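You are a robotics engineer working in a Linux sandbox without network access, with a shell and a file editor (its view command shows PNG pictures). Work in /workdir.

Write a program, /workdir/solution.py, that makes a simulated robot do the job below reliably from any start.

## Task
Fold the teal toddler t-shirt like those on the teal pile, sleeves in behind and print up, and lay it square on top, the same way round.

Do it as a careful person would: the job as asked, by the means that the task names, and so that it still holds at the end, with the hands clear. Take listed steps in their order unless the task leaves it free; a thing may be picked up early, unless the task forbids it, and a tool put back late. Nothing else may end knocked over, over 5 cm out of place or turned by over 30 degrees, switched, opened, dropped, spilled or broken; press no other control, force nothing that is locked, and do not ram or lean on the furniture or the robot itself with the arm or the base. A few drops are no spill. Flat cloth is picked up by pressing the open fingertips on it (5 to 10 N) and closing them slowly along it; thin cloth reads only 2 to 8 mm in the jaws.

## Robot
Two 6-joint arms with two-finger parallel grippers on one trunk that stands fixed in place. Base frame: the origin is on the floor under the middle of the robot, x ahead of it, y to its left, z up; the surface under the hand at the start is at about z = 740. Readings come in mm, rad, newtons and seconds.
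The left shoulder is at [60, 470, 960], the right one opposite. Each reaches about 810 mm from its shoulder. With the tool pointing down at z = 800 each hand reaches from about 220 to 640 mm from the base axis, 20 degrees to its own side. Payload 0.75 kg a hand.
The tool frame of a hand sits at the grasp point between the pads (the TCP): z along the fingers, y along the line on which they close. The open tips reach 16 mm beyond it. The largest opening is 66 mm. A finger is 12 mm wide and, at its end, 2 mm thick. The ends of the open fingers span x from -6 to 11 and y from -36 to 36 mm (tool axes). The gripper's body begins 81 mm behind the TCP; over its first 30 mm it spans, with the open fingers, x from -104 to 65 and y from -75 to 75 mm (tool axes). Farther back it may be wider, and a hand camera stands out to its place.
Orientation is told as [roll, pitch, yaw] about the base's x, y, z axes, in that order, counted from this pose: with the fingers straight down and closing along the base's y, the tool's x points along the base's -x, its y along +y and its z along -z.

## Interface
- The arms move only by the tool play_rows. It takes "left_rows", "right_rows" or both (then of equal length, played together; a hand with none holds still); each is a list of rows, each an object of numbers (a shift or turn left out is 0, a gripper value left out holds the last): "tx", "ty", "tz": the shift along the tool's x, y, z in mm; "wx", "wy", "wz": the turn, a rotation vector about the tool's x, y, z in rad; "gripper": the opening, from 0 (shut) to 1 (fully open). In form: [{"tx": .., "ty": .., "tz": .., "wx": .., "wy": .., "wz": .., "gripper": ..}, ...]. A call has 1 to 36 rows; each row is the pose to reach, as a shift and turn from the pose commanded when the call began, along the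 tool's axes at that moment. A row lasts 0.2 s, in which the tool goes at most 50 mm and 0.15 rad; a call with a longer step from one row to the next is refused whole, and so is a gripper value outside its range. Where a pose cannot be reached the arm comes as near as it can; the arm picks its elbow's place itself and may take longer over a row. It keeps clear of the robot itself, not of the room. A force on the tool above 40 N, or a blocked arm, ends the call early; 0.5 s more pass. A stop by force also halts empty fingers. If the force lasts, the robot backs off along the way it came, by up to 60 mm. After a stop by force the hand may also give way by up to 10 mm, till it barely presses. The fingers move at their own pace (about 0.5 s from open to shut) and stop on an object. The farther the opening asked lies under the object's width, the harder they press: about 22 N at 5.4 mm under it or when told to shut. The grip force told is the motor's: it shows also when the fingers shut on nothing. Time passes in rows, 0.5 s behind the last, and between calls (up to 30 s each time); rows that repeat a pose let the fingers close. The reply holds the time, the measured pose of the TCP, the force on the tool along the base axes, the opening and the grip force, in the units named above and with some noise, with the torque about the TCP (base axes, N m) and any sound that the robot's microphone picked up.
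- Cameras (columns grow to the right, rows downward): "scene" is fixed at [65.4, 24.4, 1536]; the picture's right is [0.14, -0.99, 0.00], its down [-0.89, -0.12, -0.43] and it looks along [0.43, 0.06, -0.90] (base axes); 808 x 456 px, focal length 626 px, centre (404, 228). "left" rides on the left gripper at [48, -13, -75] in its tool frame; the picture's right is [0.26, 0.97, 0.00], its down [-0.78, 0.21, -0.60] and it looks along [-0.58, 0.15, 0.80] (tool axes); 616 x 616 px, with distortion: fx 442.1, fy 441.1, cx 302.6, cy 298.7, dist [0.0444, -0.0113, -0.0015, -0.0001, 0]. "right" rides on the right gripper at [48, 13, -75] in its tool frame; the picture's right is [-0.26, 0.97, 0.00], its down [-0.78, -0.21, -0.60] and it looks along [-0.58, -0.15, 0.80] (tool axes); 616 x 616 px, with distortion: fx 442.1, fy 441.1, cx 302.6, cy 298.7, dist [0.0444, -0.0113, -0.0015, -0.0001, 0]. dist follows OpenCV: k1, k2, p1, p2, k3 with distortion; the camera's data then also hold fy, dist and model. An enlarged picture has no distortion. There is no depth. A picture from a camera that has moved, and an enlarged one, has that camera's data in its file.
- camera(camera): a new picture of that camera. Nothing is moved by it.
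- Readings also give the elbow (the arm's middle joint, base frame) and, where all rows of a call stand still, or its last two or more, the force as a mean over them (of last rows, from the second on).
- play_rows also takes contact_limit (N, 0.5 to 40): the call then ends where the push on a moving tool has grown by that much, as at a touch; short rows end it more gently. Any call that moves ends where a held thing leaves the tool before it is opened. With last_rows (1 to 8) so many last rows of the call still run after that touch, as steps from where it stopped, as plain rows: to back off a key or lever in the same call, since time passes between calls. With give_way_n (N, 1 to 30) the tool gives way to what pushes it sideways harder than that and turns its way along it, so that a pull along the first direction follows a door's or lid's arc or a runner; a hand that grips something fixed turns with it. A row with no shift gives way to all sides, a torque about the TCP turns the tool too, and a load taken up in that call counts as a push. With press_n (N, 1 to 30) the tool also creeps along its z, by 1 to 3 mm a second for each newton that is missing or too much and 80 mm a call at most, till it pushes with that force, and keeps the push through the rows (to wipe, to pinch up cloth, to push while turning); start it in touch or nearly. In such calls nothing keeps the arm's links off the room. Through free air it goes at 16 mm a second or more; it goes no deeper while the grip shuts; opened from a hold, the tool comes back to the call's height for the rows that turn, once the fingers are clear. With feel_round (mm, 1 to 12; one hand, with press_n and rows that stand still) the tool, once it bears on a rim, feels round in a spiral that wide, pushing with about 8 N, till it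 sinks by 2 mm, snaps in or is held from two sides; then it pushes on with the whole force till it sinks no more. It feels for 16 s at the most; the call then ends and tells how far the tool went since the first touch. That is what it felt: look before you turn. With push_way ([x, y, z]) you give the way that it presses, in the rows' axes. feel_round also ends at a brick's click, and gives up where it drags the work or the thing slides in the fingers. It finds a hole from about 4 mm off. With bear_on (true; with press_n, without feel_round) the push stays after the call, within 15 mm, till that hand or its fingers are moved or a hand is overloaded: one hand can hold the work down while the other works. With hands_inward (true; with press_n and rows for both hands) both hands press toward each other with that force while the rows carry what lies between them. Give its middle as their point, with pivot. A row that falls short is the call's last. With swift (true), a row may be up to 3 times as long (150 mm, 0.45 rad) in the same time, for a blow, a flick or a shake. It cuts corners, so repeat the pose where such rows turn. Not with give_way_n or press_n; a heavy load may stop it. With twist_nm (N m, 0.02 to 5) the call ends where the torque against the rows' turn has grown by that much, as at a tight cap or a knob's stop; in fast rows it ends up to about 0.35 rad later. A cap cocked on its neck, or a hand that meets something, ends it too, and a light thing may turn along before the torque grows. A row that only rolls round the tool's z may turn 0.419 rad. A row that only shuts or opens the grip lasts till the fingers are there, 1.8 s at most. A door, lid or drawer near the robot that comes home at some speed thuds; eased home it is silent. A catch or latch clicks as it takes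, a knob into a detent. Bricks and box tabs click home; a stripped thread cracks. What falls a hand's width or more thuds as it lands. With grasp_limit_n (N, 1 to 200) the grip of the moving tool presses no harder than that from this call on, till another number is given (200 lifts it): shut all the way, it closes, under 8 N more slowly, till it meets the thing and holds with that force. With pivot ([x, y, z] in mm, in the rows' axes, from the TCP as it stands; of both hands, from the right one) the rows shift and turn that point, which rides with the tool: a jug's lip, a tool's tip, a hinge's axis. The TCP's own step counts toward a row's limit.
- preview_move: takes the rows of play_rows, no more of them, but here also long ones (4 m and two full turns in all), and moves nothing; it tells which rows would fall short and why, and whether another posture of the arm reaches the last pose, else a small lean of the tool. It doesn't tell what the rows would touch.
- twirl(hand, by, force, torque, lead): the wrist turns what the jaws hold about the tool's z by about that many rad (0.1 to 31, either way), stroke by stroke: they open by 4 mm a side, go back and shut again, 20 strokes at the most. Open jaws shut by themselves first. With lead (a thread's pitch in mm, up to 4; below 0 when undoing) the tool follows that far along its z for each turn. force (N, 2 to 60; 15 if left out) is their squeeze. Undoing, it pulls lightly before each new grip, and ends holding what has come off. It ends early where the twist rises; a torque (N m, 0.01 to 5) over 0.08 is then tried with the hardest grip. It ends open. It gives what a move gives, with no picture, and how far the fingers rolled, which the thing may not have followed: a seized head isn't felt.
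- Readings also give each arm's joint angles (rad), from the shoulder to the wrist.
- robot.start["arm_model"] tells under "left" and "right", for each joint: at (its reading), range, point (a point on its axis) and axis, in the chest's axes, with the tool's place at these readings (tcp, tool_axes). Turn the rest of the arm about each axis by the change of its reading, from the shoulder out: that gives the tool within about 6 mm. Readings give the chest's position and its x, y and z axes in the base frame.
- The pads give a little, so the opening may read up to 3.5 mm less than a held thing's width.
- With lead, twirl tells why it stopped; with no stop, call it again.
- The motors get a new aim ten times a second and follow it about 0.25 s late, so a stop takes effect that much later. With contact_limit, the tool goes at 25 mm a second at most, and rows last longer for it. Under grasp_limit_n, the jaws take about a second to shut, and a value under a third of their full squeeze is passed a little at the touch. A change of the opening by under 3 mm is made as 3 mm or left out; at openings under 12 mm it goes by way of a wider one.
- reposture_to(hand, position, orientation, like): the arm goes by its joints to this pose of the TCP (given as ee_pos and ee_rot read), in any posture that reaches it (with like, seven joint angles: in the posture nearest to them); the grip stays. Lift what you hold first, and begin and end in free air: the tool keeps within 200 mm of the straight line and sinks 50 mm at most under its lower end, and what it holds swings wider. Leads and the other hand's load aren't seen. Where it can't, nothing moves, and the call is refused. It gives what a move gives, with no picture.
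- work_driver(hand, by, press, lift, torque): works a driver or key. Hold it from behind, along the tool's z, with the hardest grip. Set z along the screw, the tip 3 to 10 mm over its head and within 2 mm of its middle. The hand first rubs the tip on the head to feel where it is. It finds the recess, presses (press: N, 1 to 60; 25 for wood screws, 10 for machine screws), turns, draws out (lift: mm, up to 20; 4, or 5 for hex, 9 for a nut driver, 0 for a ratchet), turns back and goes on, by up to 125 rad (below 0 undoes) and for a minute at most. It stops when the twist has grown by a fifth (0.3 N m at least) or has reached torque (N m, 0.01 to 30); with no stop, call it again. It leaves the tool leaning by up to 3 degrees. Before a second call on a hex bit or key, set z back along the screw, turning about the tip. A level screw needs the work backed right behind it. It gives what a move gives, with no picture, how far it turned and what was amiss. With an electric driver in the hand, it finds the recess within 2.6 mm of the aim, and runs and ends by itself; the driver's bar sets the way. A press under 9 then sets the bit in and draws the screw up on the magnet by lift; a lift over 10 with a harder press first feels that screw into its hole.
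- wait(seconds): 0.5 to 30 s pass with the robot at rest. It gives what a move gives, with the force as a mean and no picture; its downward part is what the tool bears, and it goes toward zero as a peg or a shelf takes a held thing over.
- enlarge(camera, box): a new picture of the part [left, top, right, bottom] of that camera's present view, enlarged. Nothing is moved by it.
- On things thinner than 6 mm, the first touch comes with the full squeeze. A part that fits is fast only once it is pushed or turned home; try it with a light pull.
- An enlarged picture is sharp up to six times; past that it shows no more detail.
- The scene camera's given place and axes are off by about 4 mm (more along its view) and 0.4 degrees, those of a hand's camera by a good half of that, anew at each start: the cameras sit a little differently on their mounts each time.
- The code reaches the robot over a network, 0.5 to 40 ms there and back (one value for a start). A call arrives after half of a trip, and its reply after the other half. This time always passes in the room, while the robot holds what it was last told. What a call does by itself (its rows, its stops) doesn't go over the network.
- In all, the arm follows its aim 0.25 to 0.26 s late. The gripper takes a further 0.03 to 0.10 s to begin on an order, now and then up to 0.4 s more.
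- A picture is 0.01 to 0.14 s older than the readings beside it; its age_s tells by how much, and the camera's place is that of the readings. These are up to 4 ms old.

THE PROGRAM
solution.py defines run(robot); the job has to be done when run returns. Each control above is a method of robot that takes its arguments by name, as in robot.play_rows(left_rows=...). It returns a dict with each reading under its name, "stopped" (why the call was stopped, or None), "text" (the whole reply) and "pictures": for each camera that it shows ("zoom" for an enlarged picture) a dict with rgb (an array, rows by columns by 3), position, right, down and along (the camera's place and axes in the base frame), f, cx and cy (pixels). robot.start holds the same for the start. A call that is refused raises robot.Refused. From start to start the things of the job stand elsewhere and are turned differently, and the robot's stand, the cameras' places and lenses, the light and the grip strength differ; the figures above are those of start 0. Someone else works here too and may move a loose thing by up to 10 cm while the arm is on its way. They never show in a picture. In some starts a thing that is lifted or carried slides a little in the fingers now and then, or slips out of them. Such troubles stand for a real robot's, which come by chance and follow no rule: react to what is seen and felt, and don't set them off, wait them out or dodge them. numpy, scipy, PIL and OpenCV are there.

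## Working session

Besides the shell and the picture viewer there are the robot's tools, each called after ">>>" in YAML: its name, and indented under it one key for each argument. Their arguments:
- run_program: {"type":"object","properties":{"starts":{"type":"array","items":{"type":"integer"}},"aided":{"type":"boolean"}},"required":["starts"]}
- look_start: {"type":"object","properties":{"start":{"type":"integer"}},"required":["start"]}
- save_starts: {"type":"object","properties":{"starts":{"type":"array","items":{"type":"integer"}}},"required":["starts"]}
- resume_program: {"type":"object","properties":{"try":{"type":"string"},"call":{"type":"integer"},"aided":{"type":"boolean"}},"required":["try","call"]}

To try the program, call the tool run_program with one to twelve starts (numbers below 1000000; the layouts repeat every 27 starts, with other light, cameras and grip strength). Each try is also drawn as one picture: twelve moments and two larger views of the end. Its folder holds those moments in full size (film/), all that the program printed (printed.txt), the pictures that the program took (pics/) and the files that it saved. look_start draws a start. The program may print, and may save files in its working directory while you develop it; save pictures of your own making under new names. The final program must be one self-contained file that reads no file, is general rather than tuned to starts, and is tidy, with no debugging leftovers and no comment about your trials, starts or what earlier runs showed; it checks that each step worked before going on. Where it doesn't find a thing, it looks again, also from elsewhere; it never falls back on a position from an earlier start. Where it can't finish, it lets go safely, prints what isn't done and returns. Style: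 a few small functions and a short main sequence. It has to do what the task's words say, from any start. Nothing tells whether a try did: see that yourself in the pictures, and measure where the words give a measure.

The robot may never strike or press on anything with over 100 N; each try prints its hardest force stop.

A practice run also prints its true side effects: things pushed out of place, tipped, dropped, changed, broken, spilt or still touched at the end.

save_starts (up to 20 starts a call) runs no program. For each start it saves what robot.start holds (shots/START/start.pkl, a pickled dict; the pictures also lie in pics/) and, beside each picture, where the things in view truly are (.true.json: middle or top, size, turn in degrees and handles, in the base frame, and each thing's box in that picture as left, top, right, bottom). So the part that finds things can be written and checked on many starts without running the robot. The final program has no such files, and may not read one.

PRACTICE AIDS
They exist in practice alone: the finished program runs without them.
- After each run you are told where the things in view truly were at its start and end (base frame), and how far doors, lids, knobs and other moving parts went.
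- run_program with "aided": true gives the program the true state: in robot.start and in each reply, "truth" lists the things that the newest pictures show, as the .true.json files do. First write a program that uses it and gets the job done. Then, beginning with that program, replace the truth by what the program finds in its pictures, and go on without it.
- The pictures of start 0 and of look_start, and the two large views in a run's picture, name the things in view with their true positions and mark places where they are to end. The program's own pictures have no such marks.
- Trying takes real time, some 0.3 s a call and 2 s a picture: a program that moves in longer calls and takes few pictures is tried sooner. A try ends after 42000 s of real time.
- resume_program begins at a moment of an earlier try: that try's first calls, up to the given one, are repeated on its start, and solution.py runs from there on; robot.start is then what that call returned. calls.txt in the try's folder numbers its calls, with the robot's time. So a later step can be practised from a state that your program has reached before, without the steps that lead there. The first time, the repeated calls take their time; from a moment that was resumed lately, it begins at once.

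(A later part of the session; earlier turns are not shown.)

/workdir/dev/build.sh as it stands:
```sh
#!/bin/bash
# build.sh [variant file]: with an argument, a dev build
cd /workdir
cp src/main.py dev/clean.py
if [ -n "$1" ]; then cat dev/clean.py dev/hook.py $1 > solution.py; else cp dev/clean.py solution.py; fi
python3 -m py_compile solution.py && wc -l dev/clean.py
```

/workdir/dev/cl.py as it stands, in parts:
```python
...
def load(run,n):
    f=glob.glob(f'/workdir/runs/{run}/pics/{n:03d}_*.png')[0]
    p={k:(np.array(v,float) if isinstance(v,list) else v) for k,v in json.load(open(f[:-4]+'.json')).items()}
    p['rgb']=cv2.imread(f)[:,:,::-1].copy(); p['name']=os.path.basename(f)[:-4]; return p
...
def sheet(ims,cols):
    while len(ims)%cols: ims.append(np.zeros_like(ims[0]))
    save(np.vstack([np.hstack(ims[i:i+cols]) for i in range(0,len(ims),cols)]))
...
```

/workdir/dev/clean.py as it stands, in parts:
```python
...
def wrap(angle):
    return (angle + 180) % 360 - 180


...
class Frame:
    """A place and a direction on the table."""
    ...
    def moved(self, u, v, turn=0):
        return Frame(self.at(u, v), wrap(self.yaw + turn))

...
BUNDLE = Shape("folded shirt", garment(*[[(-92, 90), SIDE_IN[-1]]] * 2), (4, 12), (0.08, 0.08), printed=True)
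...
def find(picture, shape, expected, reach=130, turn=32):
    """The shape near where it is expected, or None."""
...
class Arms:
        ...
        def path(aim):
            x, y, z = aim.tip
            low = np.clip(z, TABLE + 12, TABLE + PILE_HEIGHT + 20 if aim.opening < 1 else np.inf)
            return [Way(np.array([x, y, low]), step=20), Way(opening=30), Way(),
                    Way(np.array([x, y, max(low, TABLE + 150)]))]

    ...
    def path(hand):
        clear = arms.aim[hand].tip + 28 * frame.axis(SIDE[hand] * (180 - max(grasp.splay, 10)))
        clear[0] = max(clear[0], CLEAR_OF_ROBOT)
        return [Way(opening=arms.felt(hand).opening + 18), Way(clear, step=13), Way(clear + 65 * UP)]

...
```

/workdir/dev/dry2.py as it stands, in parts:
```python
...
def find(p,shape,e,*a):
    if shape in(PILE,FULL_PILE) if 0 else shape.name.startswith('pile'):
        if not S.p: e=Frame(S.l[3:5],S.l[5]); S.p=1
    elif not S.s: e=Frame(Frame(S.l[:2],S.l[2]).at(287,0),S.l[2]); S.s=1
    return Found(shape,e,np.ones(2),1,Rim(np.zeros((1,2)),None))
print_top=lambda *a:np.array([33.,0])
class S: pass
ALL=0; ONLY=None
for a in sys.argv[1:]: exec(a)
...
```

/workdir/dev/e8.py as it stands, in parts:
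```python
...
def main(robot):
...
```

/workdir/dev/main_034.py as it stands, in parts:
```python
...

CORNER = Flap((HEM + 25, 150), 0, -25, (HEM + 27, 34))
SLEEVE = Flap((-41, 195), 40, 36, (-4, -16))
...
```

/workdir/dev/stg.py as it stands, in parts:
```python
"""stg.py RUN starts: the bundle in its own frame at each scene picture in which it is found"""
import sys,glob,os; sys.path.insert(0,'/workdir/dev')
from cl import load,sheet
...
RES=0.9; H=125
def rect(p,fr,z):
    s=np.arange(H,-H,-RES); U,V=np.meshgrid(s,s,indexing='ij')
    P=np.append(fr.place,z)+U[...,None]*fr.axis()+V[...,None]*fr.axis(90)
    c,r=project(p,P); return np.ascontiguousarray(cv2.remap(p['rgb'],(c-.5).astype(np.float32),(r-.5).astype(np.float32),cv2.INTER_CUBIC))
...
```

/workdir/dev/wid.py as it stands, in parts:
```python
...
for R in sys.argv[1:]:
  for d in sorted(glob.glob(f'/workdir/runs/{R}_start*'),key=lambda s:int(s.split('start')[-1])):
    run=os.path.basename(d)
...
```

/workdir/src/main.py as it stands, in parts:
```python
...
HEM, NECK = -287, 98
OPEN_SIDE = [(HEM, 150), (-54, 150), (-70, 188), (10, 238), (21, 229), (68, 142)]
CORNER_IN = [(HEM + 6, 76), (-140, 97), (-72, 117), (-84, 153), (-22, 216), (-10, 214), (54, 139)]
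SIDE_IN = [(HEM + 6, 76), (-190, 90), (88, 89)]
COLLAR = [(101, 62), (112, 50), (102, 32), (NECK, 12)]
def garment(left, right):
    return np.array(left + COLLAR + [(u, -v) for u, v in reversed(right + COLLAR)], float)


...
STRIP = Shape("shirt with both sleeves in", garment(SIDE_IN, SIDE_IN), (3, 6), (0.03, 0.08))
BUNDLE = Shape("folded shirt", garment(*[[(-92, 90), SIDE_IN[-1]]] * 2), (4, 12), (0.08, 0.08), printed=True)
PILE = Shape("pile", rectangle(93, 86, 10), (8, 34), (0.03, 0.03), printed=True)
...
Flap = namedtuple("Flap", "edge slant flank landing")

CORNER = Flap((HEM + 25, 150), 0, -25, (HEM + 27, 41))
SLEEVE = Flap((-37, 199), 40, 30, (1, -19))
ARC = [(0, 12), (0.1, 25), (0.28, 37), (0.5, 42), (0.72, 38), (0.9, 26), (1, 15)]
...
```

View /workdir/m.png

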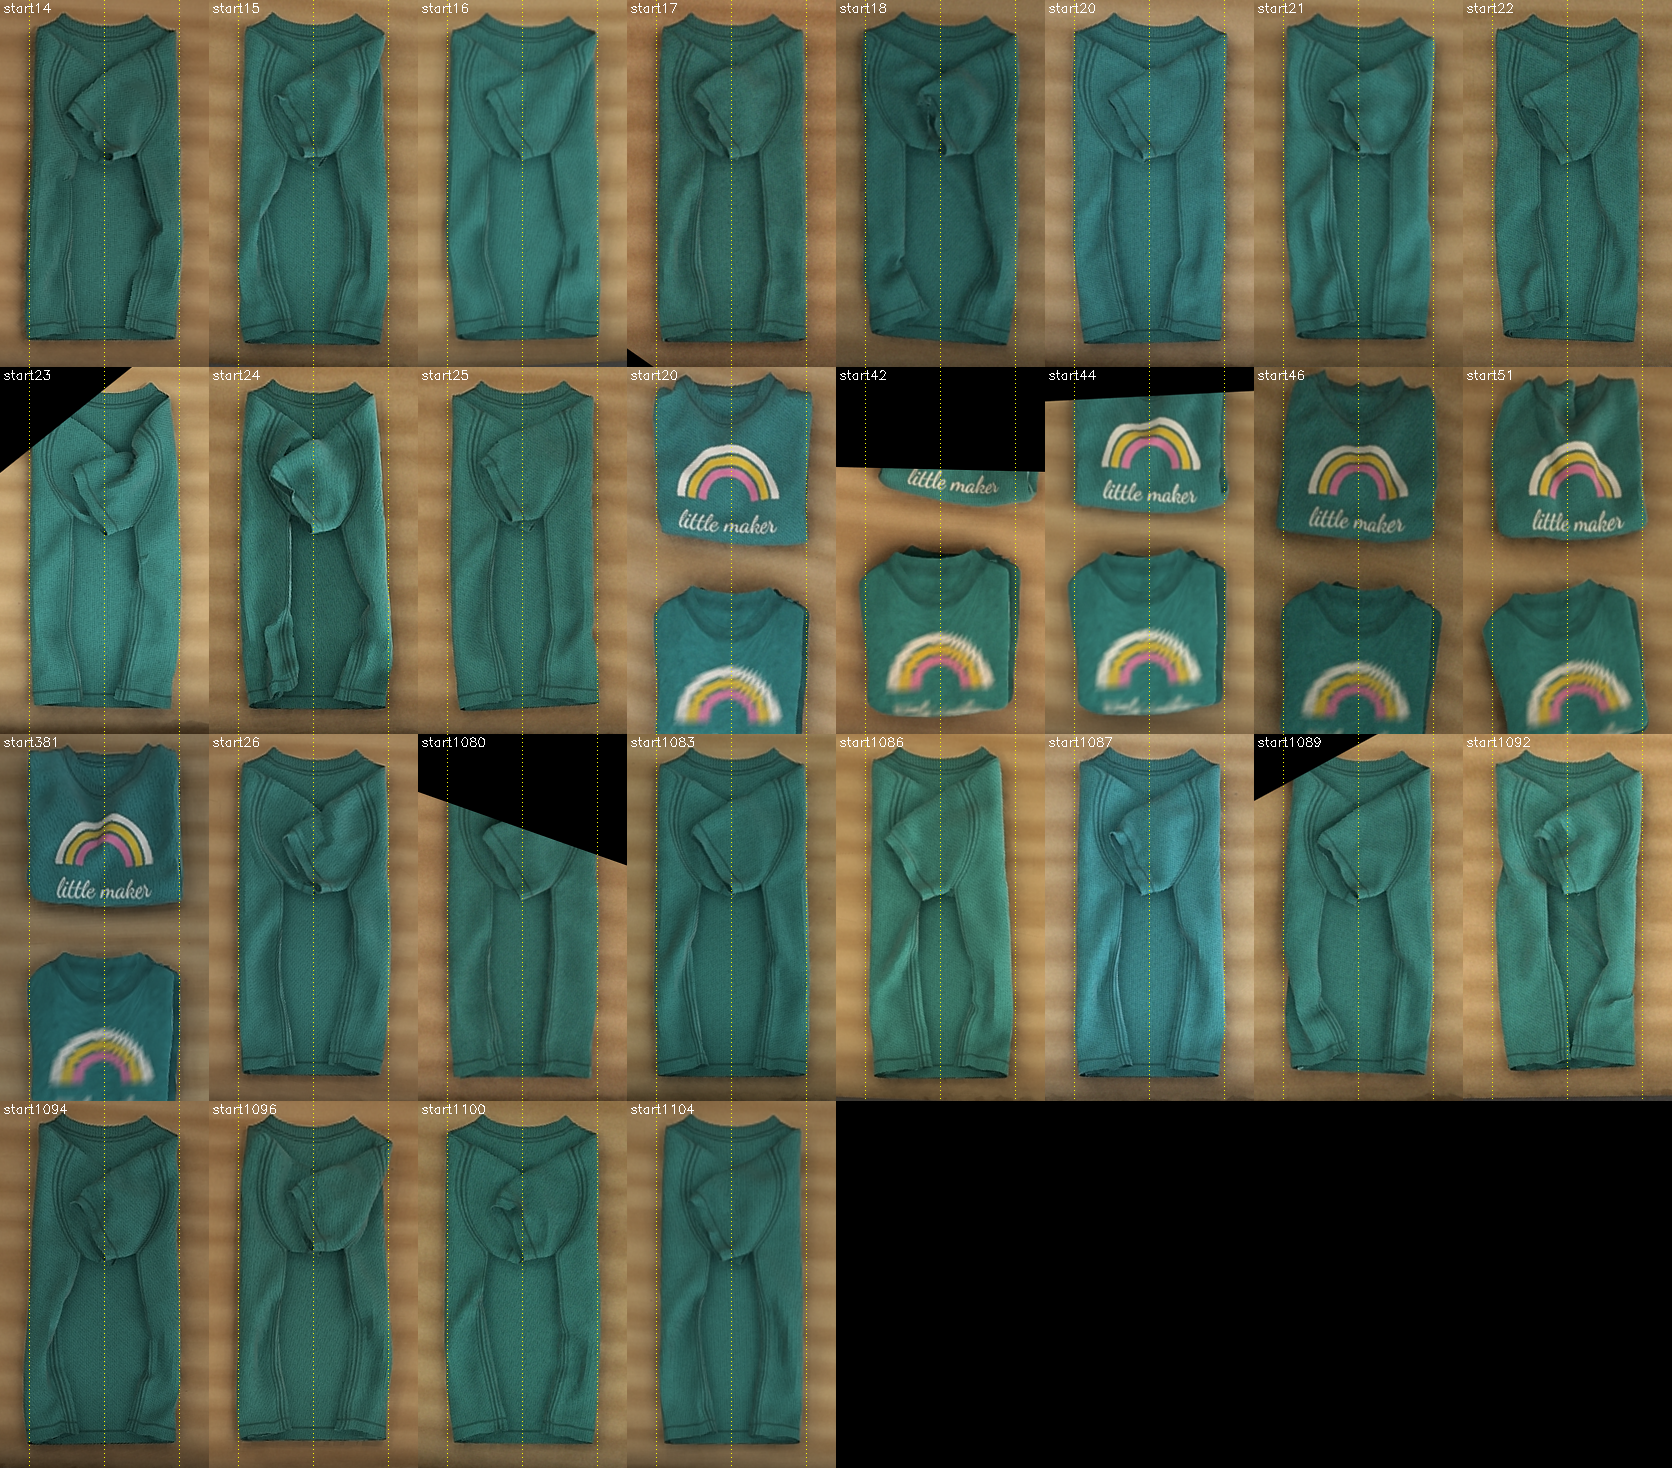

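```bash
cd /workdir && cat > dev/half.py <<'E'
"""half.py RUN...: the collar end of the bundle right after the half fold"""
import sys,glob,os; sys.path.insert(0,'/workdir/dev')
from stg import *
ims=[]
for R in sys.argv[1:]:
  for d in sorted(glob.glob(f'/workdir/runs/{R}_start*'),key=lambda s:int(s.split('start')[-1])):
    run=os.path.basename(d)
    for n in [int(os.path.basename(f)[:3]) for f in sorted(glob.glob(d+'/pics/*scene.png'))][8:]:
        p=load(run,n); f=find(p,BUNDLE,Frame((320,0),180),120,20)
        if f and f.agreement>.9 and abs(wrap(f.frame.yaw-180))<25: break
    else: print(run,'none'); continue
    im=rect(p,f.frame.moved(8,0),750)[:200]; im=np.clip(im*(150/np.percentile(im[60:110,90:190,1],50))*.9,0,255).astype(np.uint8)
    im=np.ascontiguousarray(im)
    for v in 90,0,-90: im[::5,int((H-v)/RES)]=(255,255,0)
    cv2.putText(im,f'{run[:3]} {run[9:]} w{f.scale[1]*180:.0f}',(3,12),0,0.42,(0,0,0),1); ims.append(im)
sheet(ims,6)
E
python3 dev/half.py 041 043 044
```

```text
(no output)
```

View /workdir/m.png

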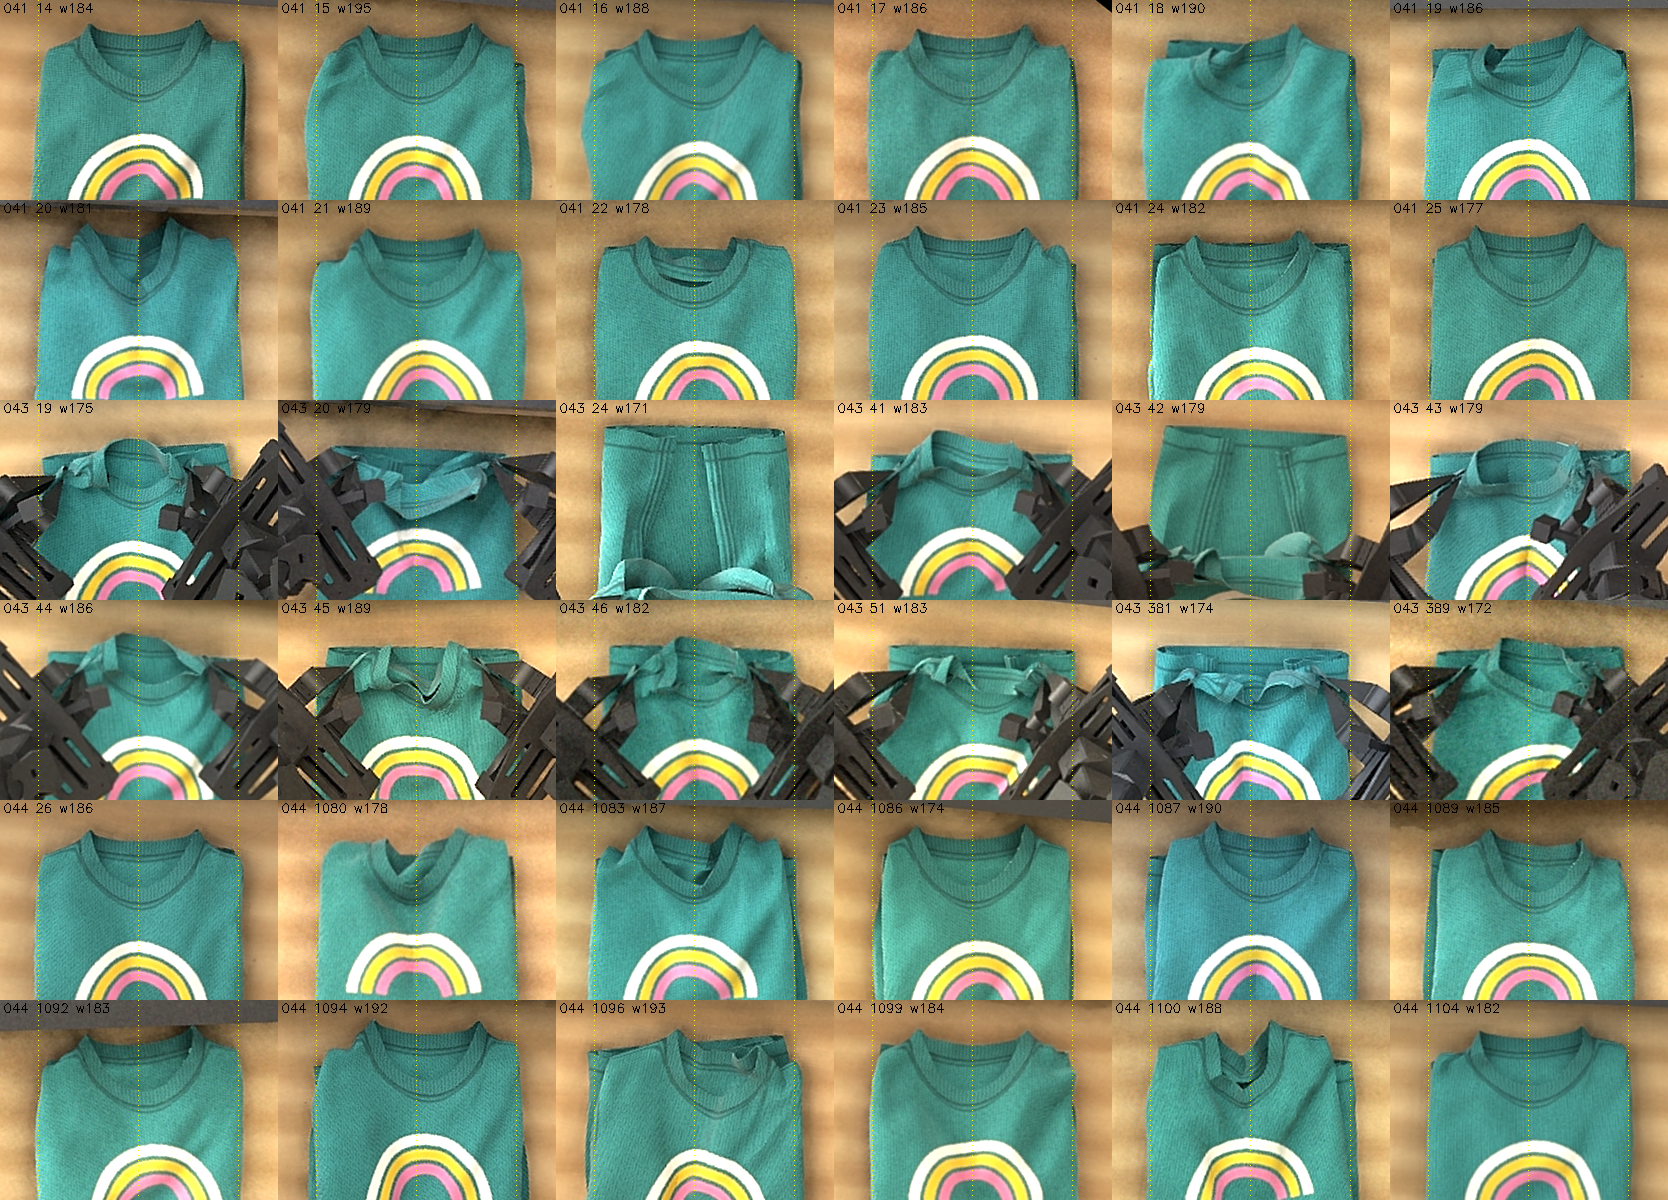

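```bash
cd /workdir && cp src/main.py dev/main_044.py && python3 - <<'E'
p='src/main.py'
s=open(p).read()
for a,b in [('CORNER = Flap((HEM + 25, 150), 0, -25, (HEM + 27, 41))','CORNER = Flap((HEM + 25, 150), 0, -25, (HEM + 27, 34))'),
('SLEEVE = Flap((-37, 199), 40, 30, (1, -19))','SLEEVE = Flap((-37, 199), 40, 30, (4, -26))'),
('CORNER_IN = [(HEM + 6, 76), (-140, 97), (-72, 117),','CORNER_IN = [(HEM + 6, 74), (-140, 95), (-72, 116),'),
('SIDE_IN = [(HEM + 6, 76), (-190, 90), (88, 89)]','SIDE_IN = [(HEM + 6, 74), (-190, 87), (88, 86)]'),
('garment(*[[(-92, 90), SIDE_IN[-1]]] * 2)','garment(*[[(-92, 87), SIDE_IN[-1]]] * 2)')]:
    assert s.count(a)==1,a
    s=s.replace(a,b)
open(p,'w').write(s)
E
sed -i 's/return Found(shape,e,np.ones(2),1,/return Found(shape,e,np.array([1,SC if shape is STRIP or shape is BUNDLE else 1]),1,/; s/^ALL=0; ONLY=None/ALL=0; ONLY=None; SC=1/' dev/dry2.py
dev/build.sh; python3 dev/dry2.py ONLY=4 ALL=1 SC=0.85 | tr ',' '\n' | paste -sd, | fold -w 220; sed -n 1,80p dev/kin.py
```

```text
915 dev/clean.py
4 250 {'left plate': (13.6, '94lay_on_pile.release'), 'right plate': (13.6, '94lay_on_pile.release'), 'hands': (-12.5, '45fold_in_half.carry')},{'left lean': (7.0, '23fold.fold_in'), 'right lean': (7.0, '35fold.fold_in')
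, 'left q2': (2.6, '63meet_pile.bring.slide'), 'left q5': (33.9, '1park'), 'left q5min': (21.4, '98put_back.push.push_pile'), 'left roll': (17.2, '44fold_in_half.carry'), 'left plate': (13.6, '94lay_on_pile.release'), 'l
eft table': (19.6, '63meet_pile.bring.slide'), 'right q2': (2.5, '63meet_pile.bring.slide'), 'right q5': (12.8, '2centre.make_room.spot.spot_pile.look_down'), 'right q5min': (28.3, '67meet_pile.fetch.push.push_pile'), 'r
ight roll': (17.2, '44fold_in_half.carry'), 'right plate': (13.6, '94lay_on_pile.release'), 'right table': (17.9, '63meet_pile.bring.slide'), 'hands': (-12.5, '45fold_in_half.carry')}
import numpy as np
SH={'left':np.array([60,470,960.]),'right':np.array([60,-470,960.])}
def joints(h,tip,R):
    """az, q2, q3, q4, q5, q6 (deg) on the start's branch"""
    w=tip-216*R[:,2]-SH[h]; az=np.arctan2(w[1],w[0]); r=np.hypot(w[0],w[1]); d=np.hypot(r,w[2])
    c=(306**2+d*d-300**2)/(2*306*d)
    if c>1: return None
    up=np.arctan2(r,w[2])-np.arccos(c); e=np.array([np.cos(az),np.sin(az),0]); z=np.array([0,0,1.])
    E=306*(np.sin(up)*e+np.cos(up)*z); f=(w-E)/300; a=np.cross(z,e); dn=np.cross(a,f)
    t=R[:,2]; q5=np.arccos(t@f); q4=np.arctan2(t@a,t@dn)
    a2=np.cross(f,t); a2/=np.linalg.norm(a2)
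    q6=np.arctan2(np.cross(a2,R[:,1])@t,a2@R[:,1])
    return np.degrees([az,up-0.196,np.arccos(np.clip(E@f/306,-1,1)),q4,q5,q6])
BODY=np.array([[x,y,z] for x in(-104,-50,0,65) for y in(-75,0,75) for z in(-97,-127)]+[[85,y,-95] for y in(-30,30)]+[[x,y,-160] for x in(-104,40) for y in(-40,40)]+[[0,y,0] for y in(-36,36)],float)
class Check:
    def __init__(s): s.worst={}; s.prev={}
    def note(s,k,v,tag):
        if k not in s.worst or v<s.worst[k][0]: s.worst[k]=(round(float(v),1),tag)
    def row(s,P,tag):
        for h,(p,R) in P.items():
            q=joints(h,p,R)
            if q is None: s.note(h+' reach',-99,tag); continue
            s.note(h+' q2',70-q[1],tag); s.note(h+' q5',126-q[4],tag); s.note(h+' q5min',q[4],tag)
            if h in s.prev: q[5]+=360*np.round((s.prev[h][5]-q[5])/360)
            s.note(h+' roll',175-abs(q[5]),tag); s.prev[h]=q
            B=p+BODY@R.T; s.note(h+' plate',np.max([B[:,0]-180,B[:,2]-850],0).min(),tag); s.note(h+' table',B[:-2,2].min()-740,tag)
        A,B=[p+BODY@R.T for p,R in P.values()]; n=P['left'][0]-P['right'][0]; n[2]=0; n/=np.linalg.norm(n)
        s.note('hands',(A@n).min()-(B@n).max(),tag)
if __name__=='__main__':
    import pickle; from scipy.spatial.transform import Rotation as Rot
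    for s in(0,1):
      st=pickle.load(open(f'/workdir/shots/{s}/start.pkl','rb'))
      for h in SH:
        R=Rot.from_euler('xyz',st[h+'_ee_rot']).as_matrix()@np.diag([-1,1,-1]); print(joints(h,np.array(st[h+'_ee_pos'])+16*R[:,2],R).round(1),np.degrees(st[h+'_joint angles']).round(1))
```

```bash
cd /workdir && python3 dev/dry2.py ONLY=4 ALL=1 SC=0.97 | grep -o "'hands': ([^)]*)" | tail -1; grep -il "other arm\|other hand\|near the robot" runs/0[34]*/calls.txt runs/0[34]*/log.txt 2>/dev/null | head; grep -ih "blocked" runs/0[234]*/log.txt runs/0[234]*/calls.txt 2>/dev/null | grep -o "blocked[^;,]*" | sort | uniq -c; diff solution.py src/main.py && echo clean
```

```text
'hands': (6.6, '39bring.slide')
runs/038_start279/log.txt
runs/040_start354/log.txt
runs/043_start19/log.txt
runs/043_start20/log.txt
      8 blocked (arm near the robot's body)
clean
```

>>> run_program:
  starts: [1081,1082,1084,1085,1088,1090,1091,1093,1095,1097,1098,1101]

```text
start 1081: the program ran to its end; ended at 291 s after 190 calls; force stops 0; side effects: none; picture: runs/045_start1081/film.png
truly, at the start (base frame, mm): teal toddler t-shirt middle [433.0, 64.0, 742.0], its own corners (two of the hem, then the upper outer ends) [[233.0, -93.0, 742.0], [223.0, 208.0, 743.0], [526.0, 298.0, 743.0], [542.0, -162.0, 743.0]], the middle of its top edge [613.0, 70.0, 742.0], 100% lying open; folded teal t-shirt middle [320.0, -409.0, 770.0], turned -94.0 degrees; folded teal t-shirt middle [325.0, -404.0, 750.0], turned -96.0 degrees
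truly, at the end (base frame, mm): teal toddler t-shirt middle [319.0, -409.0, 792.0], its own corners (two of the hem, then the upper outer ends) [[409.0, -395.0, 790.0], [397.0, -452.0, 790.0], [335.0, -390.0, 799.0], [306.0, -391.0, 794.0]], the middle of its top edge [417.0, -422.0, 783.0], 29% lying open; folded teal t-shirt middle [333.0, -406.0, 770.0], turned -97.0 degrees; folded teal t-shirt middle [339.0, -409.0, 750.0], turned -96.0 degrees

start 1082: the program ran to its end; ended at 294 s after 197 calls; force stops 0; side effects: none; picture: runs/045_start1082/film.png
truly, at the start (base frame, mm): teal toddler t-shirt middle [454.0, 43.0, 742.0], its own corners (two of the hem, then the upper outer ends) [[244.0, -101.0, 742.0], [254.0, 200.0, 743.0], [562.0, 270.0, 743.0], [548.0, -190.0, 743.0]], the middle of its top edge [634.0, 37.0, 742.0], 100% lying open
truly, at the end (base frame, mm): teal toddler t-shirt middle [409.0, -375.0, 792.0], its own corners (two of the hem, then the upper outer ends) [[488.0, -319.0, 789.0], [498.0, -395.0, 789.0], [421.0, -362.0, 786.0], [370.0, -324.0, 792.0]], the middle of its top edge [502.0, -363.0, 790.0], 29% lying open; folded teal t-shirt middle [419.0, -378.0, 770.0], turned -84.0 degrees; folded teal t-shirt middle [421.0, -372.0, 750.0], turned -84.0 degrees

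start 1084: the program ran to its end; ended at 284 s after 190 calls; force stops 0; side effects: none; picture: runs/045_start1084/film.png
truly, at the start (base frame, mm): teal toddler t-shirt middle [442.0, 28.0, 742.0], its own corners (two of the hem, then the upper outer ends) [[244.0, -132.0, 742.0], [230.0, 169.0, 743.0], [532.0, 263.0, 743.0], [554.0, -197.0, 743.0]], the middle of its top edge [622.0, 37.0, 742.0], 100% lying open; folded teal t-shirt middle [357.0, -430.0, 770.0], turned -92.0 degrees; folded teal t-shirt middle [363.0, -425.0, 750.0], turned -95.0 degrees
truly, at the end (base frame, mm): teal toddler t-shirt middle [359.0, -423.0, 792.0], its own corners (two of the hem, then the upper outer ends) [[446.0, -418.0, 789.0], [449.0, -466.0, 791.0], [366.0, -405.0, 790.0], [320.0, -352.0, 788.0]], the middle of its top edge [451.0, -444.0, 788.0], 29% lying open; folded teal t-shirt middle [369.0, -423.0, 770.0], turned -95.0 degrees; folded teal t-shirt middle [375.0, -425.0, 750.0], turned -95.0 degrees

start 1085: the program ran to its end; ended at 279 s after 187 calls; force stops 0; side effects: none; picture: runs/045_start1085/film.png
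truly, at the start (base frame, mm): teal toddler t-shirt middle [438.0, 49.0, 742.0], its own corners (two of the hem, then the upper outer ends) [[217.0, -77.0, 742.0], [251.0, 222.0, 742.0], [564.0, 267.0, 743.0], [512.0, -191.0, 743.0]], the middle of its top edge [617.0, 29.0, 742.0], 100% lying open; folded teal t-shirt middle [454.0, -430.0, 770.0], turned -81.0 degrees; folded teal t-shirt middle [459.0, -420.0, 750.0], turned -84.0 degrees
truly, at the end (base frame, mm): teal toddler t-shirt middle [450.0, -416.0, 793.0], its own corners (two of the hem, then the upper outer ends) [[540.0, -374.0, 789.0], [547.0, -419.0, 790.0], [445.0, -432.0, 794.0], [424.0, -390.0, 786.0]], the middle of its top edge [540.0, -418.0, 791.0], 29% lying open; folded teal t-shirt middle [449.0, -411.0, 770.0], turned -83.0 degrees

start 1088: the program ran to its end; ended at 284 s after 189 calls; force stops 0; side effects: none; picture: runs/045_start1088/film.png
truly, at the start (base frame, mm): teal toddler t-shirt middle [420.0, 64.0, 742.0], its own corners (two of the hem, then the upper outer ends) [[191.0, -46.0, 742.0], [246.0, 250.0, 742.0], [561.0, 272.0, 743.0], [477.0, -181.0, 743.0]], the middle of its top edge [597.0, 31.0, 742.0], 100% lying open; folded teal t-shirt middle [369.0, -359.0, 770.0], turned -86.0 degrees; folded teal t-shirt middle [374.0, -353.0, 750.0], turned -89.0 degrees
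truly, at the end (base frame, mm): teal toddler t-shirt middle [364.0, -372.0, 792.0], its own corners (two of the hem, then the upper outer ends) [[457.0, -340.0, 790.0], [452.0, -401.0, 790.0], [361.0, -385.0, 786.0], [342.0, -378.0, 785.0]], the middle of its top edge [458.0, -372.0, 788.0], 29% lying open; folded teal t-shirt middle [379.0, -365.0, 770.0], turned -89.0 degrees; folded teal t-shirt middle [385.0, -367.0, 750.0], turned -89.0 degrees

start 1090: the program ran to its end; ended at 301 s after 200 calls; force stops 0; side effects: none; picture: runs/045_start1090/film.png
truly, at the start (base frame, mm): teal toddler t-shirt middle [444.0, 47.0, 742.0], its own corners (two of the hem, then the upper outer ends) [[303.0, -165.0, 742.0], [201.0, 118.0, 742.0], [461.0, 298.0, 743.0], [618.0, -135.0, 743.0]], the middle of its top edge [614.0, 108.0, 742.0], 100% lying open
truly, at the end (base frame, mm): teal toddler t-shirt middle [428.0, -362.0, 793.0], its own corners (two of the hem, then the upper outer ends) [[499.0, -330.0, 790.0], [509.0, -353.0, 790.0], [440.0, -348.0, 786.0], [386.0, -352.0, 791.0]], the middle of its top edge [517.0, -317.0, 783.0], 28% lying open; folded teal t-shirt middle [438.0, -353.0, 770.0], turned -72.0 degrees; folded teal t-shirt middle [442.0, -349.0, 750.0], turned -74.0 degrees

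start 1091: the program ran to its end; ended at 292 s after 187 calls; force stops 0; side effects: none; picture: runs/045_start1091/film.png
truly, at the start (base frame, mm): teal toddler t-shirt middle [437.0, 115.0, 742.0], its own corners (two of the hem, then the upper outer ends) [[239.0, -45.0, 742.0], [225.0, 256.0, 742.0], [527.0, 350.0, 743.0], [549.0, -110.0, 743.0]], the middle of its top edge [617.0, 124.0, 742.0], 100% lying open; folded teal t-shirt middle [446.0, -387.0, 770.0], turned -96.0 degrees; folded teal t-shirt middle [451.0, -382.0, 750.0], turned -99.0 degrees
truly, at the end (base frame, mm): teal toddler t-shirt middle [435.0, -380.0, 792.0], its own corners (two of the hem, then the upper outer ends) [[518.0, -363.0, 789.0], [527.0, -408.0, 790.0], [456.0, -358.0, 802.0], [435.0, -320.0, 790.0]], the middle of its top edge [527.0, -407.0, 793.0], 28% lying open; folded teal t-shirt middle [446.0, -382.0, 770.0], turned -96.0 degrees; folded teal t-shirt middle [455.0, -384.0, 750.0], turned -97.0 degrees

start 1093: the program ran to its end; ended at 302 s after 199 calls; force stops 0; side effects: none; picture: runs/045_start1093/film.png
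truly, at the start (base frame, mm): teal toddler t-shirt middle [460.0, 15.0, 742.0], its own corners (two of the hem, then the upper outer ends) [[256.0, -137.0, 742.0], [254.0, 164.0, 742.0], [559.0, 246.0, 743.0], [563.0, -214.0, 743.0]], the middle of its top edge [640.0, 17.0, 742.0], 100% lying open; folded teal t-shirt middle [333.0, -415.0, 770.0], turned -75.0 degrees; folded teal t-shirt middle [337.0, -405.0, 750.0], turned -77.0 degrees
truly, at the end (base frame, mm): teal toddler t-shirt middle [321.0, -420.0, 792.0], its own corners (two of the hem, then the upper outer ends) [[395.0, -365.0, 789.0], [412.0, -428.0, 790.0], [313.0, -446.0, 791.0], [300.0, -389.0, 792.0]], the middle of its top edge [413.0, -415.0, 790.0], 30% lying open; folded teal t-shirt middle [329.0, -412.0, 770.0], turned -79.0 degrees; folded teal t-shirt middle [334.0, -407.0, 750.0], turned -79.0 degrees

start 1095: the program ran to its end; ended at 289 s after 190 calls; force stops 0; side effects: none; picture: runs/045_start1095/film.png
truly, at the start (base frame, mm): teal toddler t-shirt middle [438.0, 12.0, 742.0], its own corners (two of the hem, then the upper outer ends) [[234.0, -140.0, 742.0], [232.0, 162.0, 743.0], [538.0, 243.0, 743.0], [540.0, -218.0, 743.0]], the middle of its top edge [618.0, 13.0, 742.0], 100% lying open; folded teal t-shirt middle [339.0, -398.0, 770.0], turned -101.0 degrees; folded teal t-shirt middle [344.0, -394.0, 750.0], turned -104.0 degrees
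truly, at the end (base frame, mm): teal toddler t-shirt middle [344.0, -389.0, 793.0], its own corners (two of the hem, then the upper outer ends) [[427.0, -387.0, 789.0], [418.0, -438.0, 790.0], [378.0, -354.0, 804.0], [339.0, -347.0, 796.0]], the middle of its top edge [434.0, -421.0, 787.0], 27% lying open; folded teal t-shirt middle [354.0, -384.0, 770.0], turned -101.0 degrees; folded teal t-shirt middle [359.0, -387.0, 750.0], turned -101.0 degrees

start 1097: the program ran to its end; ended at 319 s after 213 calls; force stops 1, the hardest at 40 N; side effects: none; picture: runs/045_start1097/film.png
truly, at the start (base frame, mm): teal toddler t-shirt middle [436.0, -52.0, 742.0], its own corners (two of the hem, then the upper outer ends) [[275.0, -249.0, 742.0], [200.0, 43.0, 743.0], [476.0, 197.0, 743.0], [591.0, -249.0, 743.0]], the middle of its top edge [610.0, -7.0, 742.0], 100% lying open; folded teal t-shirt middle [357.0, -478.0, 770.0], turned -64.0 degrees; folded teal t-shirt middle [358.0, -469.0, 750.0], turned -66.0 degrees
truly, at the end (base frame, mm): teal toddler t-shirt middle [364.0, -472.0, 792.0], its own corners (two of the hem, then the upper outer ends) [[433.0, -413.0, 790.0], [445.0, -459.0, 792.0], [361.0, -474.0, 785.0], [352.0, -449.0, 795.0]], the middle of its top edge [454.0, -433.0, 785.0], 30% lying open; folded teal t-shirt middle [370.0, -469.0, 770.0], turned -67.0 degrees; folded teal t-shirt middle [372.0, -464.0, 750.0], turned -68.0 degrees

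start 1098: the program ran to its end; ended at 281 s after 186 calls; force stops 0; side effects: none; picture: runs/045_start1098/film.png
truly, at the start (base frame, mm): teal toddler t-shirt middle [407.0, -26.0, 742.0], its own corners (two of the hem, then the upper outer ends) [[192.0, -162.0, 742.0], [213.0, 138.0, 743.0], [524.0, 196.0, 743.0], [492.0, -263.0, 743.0]], the middle of its top edge [586.0, -39.0, 742.0], 100% lying open; folded teal t-shirt middle [385.0, -397.0, 770.0], turned -110.0 degrees; folded teal t-shirt middle [388.0, -395.0, 750.0], turned -113.0 degrees
truly, at the end (base frame, mm): teal toddler t-shirt middle [364.0, -402.0, 792.0], its own corners (two of the hem, then the upper outer ends) [[456.0, -410.0, 790.0], [428.0, -456.0, 789.0], [390.0, -392.0, 785.0], [341.0, -379.0, 785.0]], the middle of its top edge [452.0, -438.0, 788.0], 29% lying open; folded teal t-shirt middle [380.0, -401.0, 770.0], turned -112.0 degrees; folded teal t-shirt middle [376.0, -403.0, 750.0], turned -114.0 degrees

start 1101: the program ran to its end; ended at 275 s after 182 calls; force stops 0; side effects: none; picture: runs/045_start1101/film.png
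truly, at the start (base frame, mm): teal toddler t-shirt middle [429.0, 65.0, 742.0], its own corners (two of the hem, then the upper outer ends) [[231.0, -95.0, 742.0], [217.0, 206.0, 743.0], [519.0, 300.0, 743.0], [541.0, -160.0, 743.0]], the middle of its top edge [609.0, 74.0, 742.0], 100% lying open; folded teal t-shirt middle [334.0, -344.0, 770.0], turned -104.0 degrees; folded teal t-shirt middle [338.0, -341.0, 750.0], turned -106.0 degrees
truly, at the end (base frame, mm): teal toddler t-shirt middle [323.0, -331.0, 792.0], its own corners (two of the hem, then the upper outer ends) [[416.0, -327.0, 789.0], [399.0, -391.0, 790.0], [351.0, -311.0, 796.0], [308.0, -306.0, 787.0]], the middle of its top edge [413.0, -360.0, 788.0], 29% lying open; folded teal t-shirt middle [325.0, -334.0, 770.0], turned -108.0 degrees; folded teal t-shirt middle [327.0, -336.0, 750.0], turned -108.0 degrees
```

```bash
cd /workdir; diff solution.py src/main.py && echo clean; for d in runs/045_*; do echo "== $d: $(head -5 $d/printed.txt) $(cmp $d/solution.py solution.py)"; done; python3 dev/wid.py 045 2>/dev/null; python3 dev/meas.py 045; head -3 runs/045_start1097/calls.txt
```

```text
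clean
== runs/045_start1081:  
== runs/045_start1082:  
== runs/045_start1084:  
== runs/045_start1085:  
== runs/045_start1088:  
== runs/045_start1090:  
== runs/045_start1091:  
== runs/045_start1093:  
== runs/045_start1095:  
== runs/045_start1097:  
== runs/045_start1098:  
== runs/045_start1101:  
045 1081 strip [168. 167. 165. 164. 163. 157.] stack L [92. 96. 89.] R [-91. -92. -89.] box 187.0
045 1082 strip [164. 168. 174. 176. 181. 173.] stack L [101.  99.  95.] R [-90. -88. -84.] box 191.0
045 1084 strip [159. 157. 161. 166. 165. 160.] stack L [95. 96. 91.] R [-94. -89. -85.] box 190.0
045 1085 strip [ nan 165. 164. 164. 164. 160.] stack L [89. 92. 88.] R [-94. -91. -82.] box 185.0
045 1088 strip [167. 167. 167. 170. 170. 163.] stack L [87. 92. 85.] R [-94. -94. -91.] box 186.0
045 1090 strip [169. 164. 164. 164. 159. 152.] stack L [92. 94. 85.] R [-90. -87. -89.] box 183.0
045 1091 strip [165. 163. 166. 166. 167. 158.] stack L [98. 93. 91.] R [-98. -92. -85.] box 196.0
045 1093 strip [165. 168. 171. 173. 174. 164.] stack L [92. 96. 89.] R [-103.  -96.  -90.] box 199.0
045 1095 strip [157. 159. 162. 163. 163. 157.] stack L [94. 90. 87.] R [-98. -93. -90.] box 192.0
045 1097 strip [ nan  nan  nan 185. 182. 173.] stack L [ 99. 101.  98.] R [-89. -87. -88.] box 190.0
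045 1098 strip [166. 168. 170. 172. 172. 163.] stack L [94. 91. 89.] R [-102.  -97.  -91.] box 196.0
045 1101 strip [ nan 168. 171. 173. 175. 166.] stack L [103. 102.  92.] R [-87. -87. -87.] box 190.0
strip [164. 165. 167. 169. 169. 162.] [4. 4. 4. 6. 7. 6.]
stack [[ 95.  95.  90.]
 [-94. -91. -87.]] [[5. 4. 4.]
 [5. 3. 3.]]
1 2.6 s play_rows
2 2.6 s camera
3 5.7 s play_rows
```

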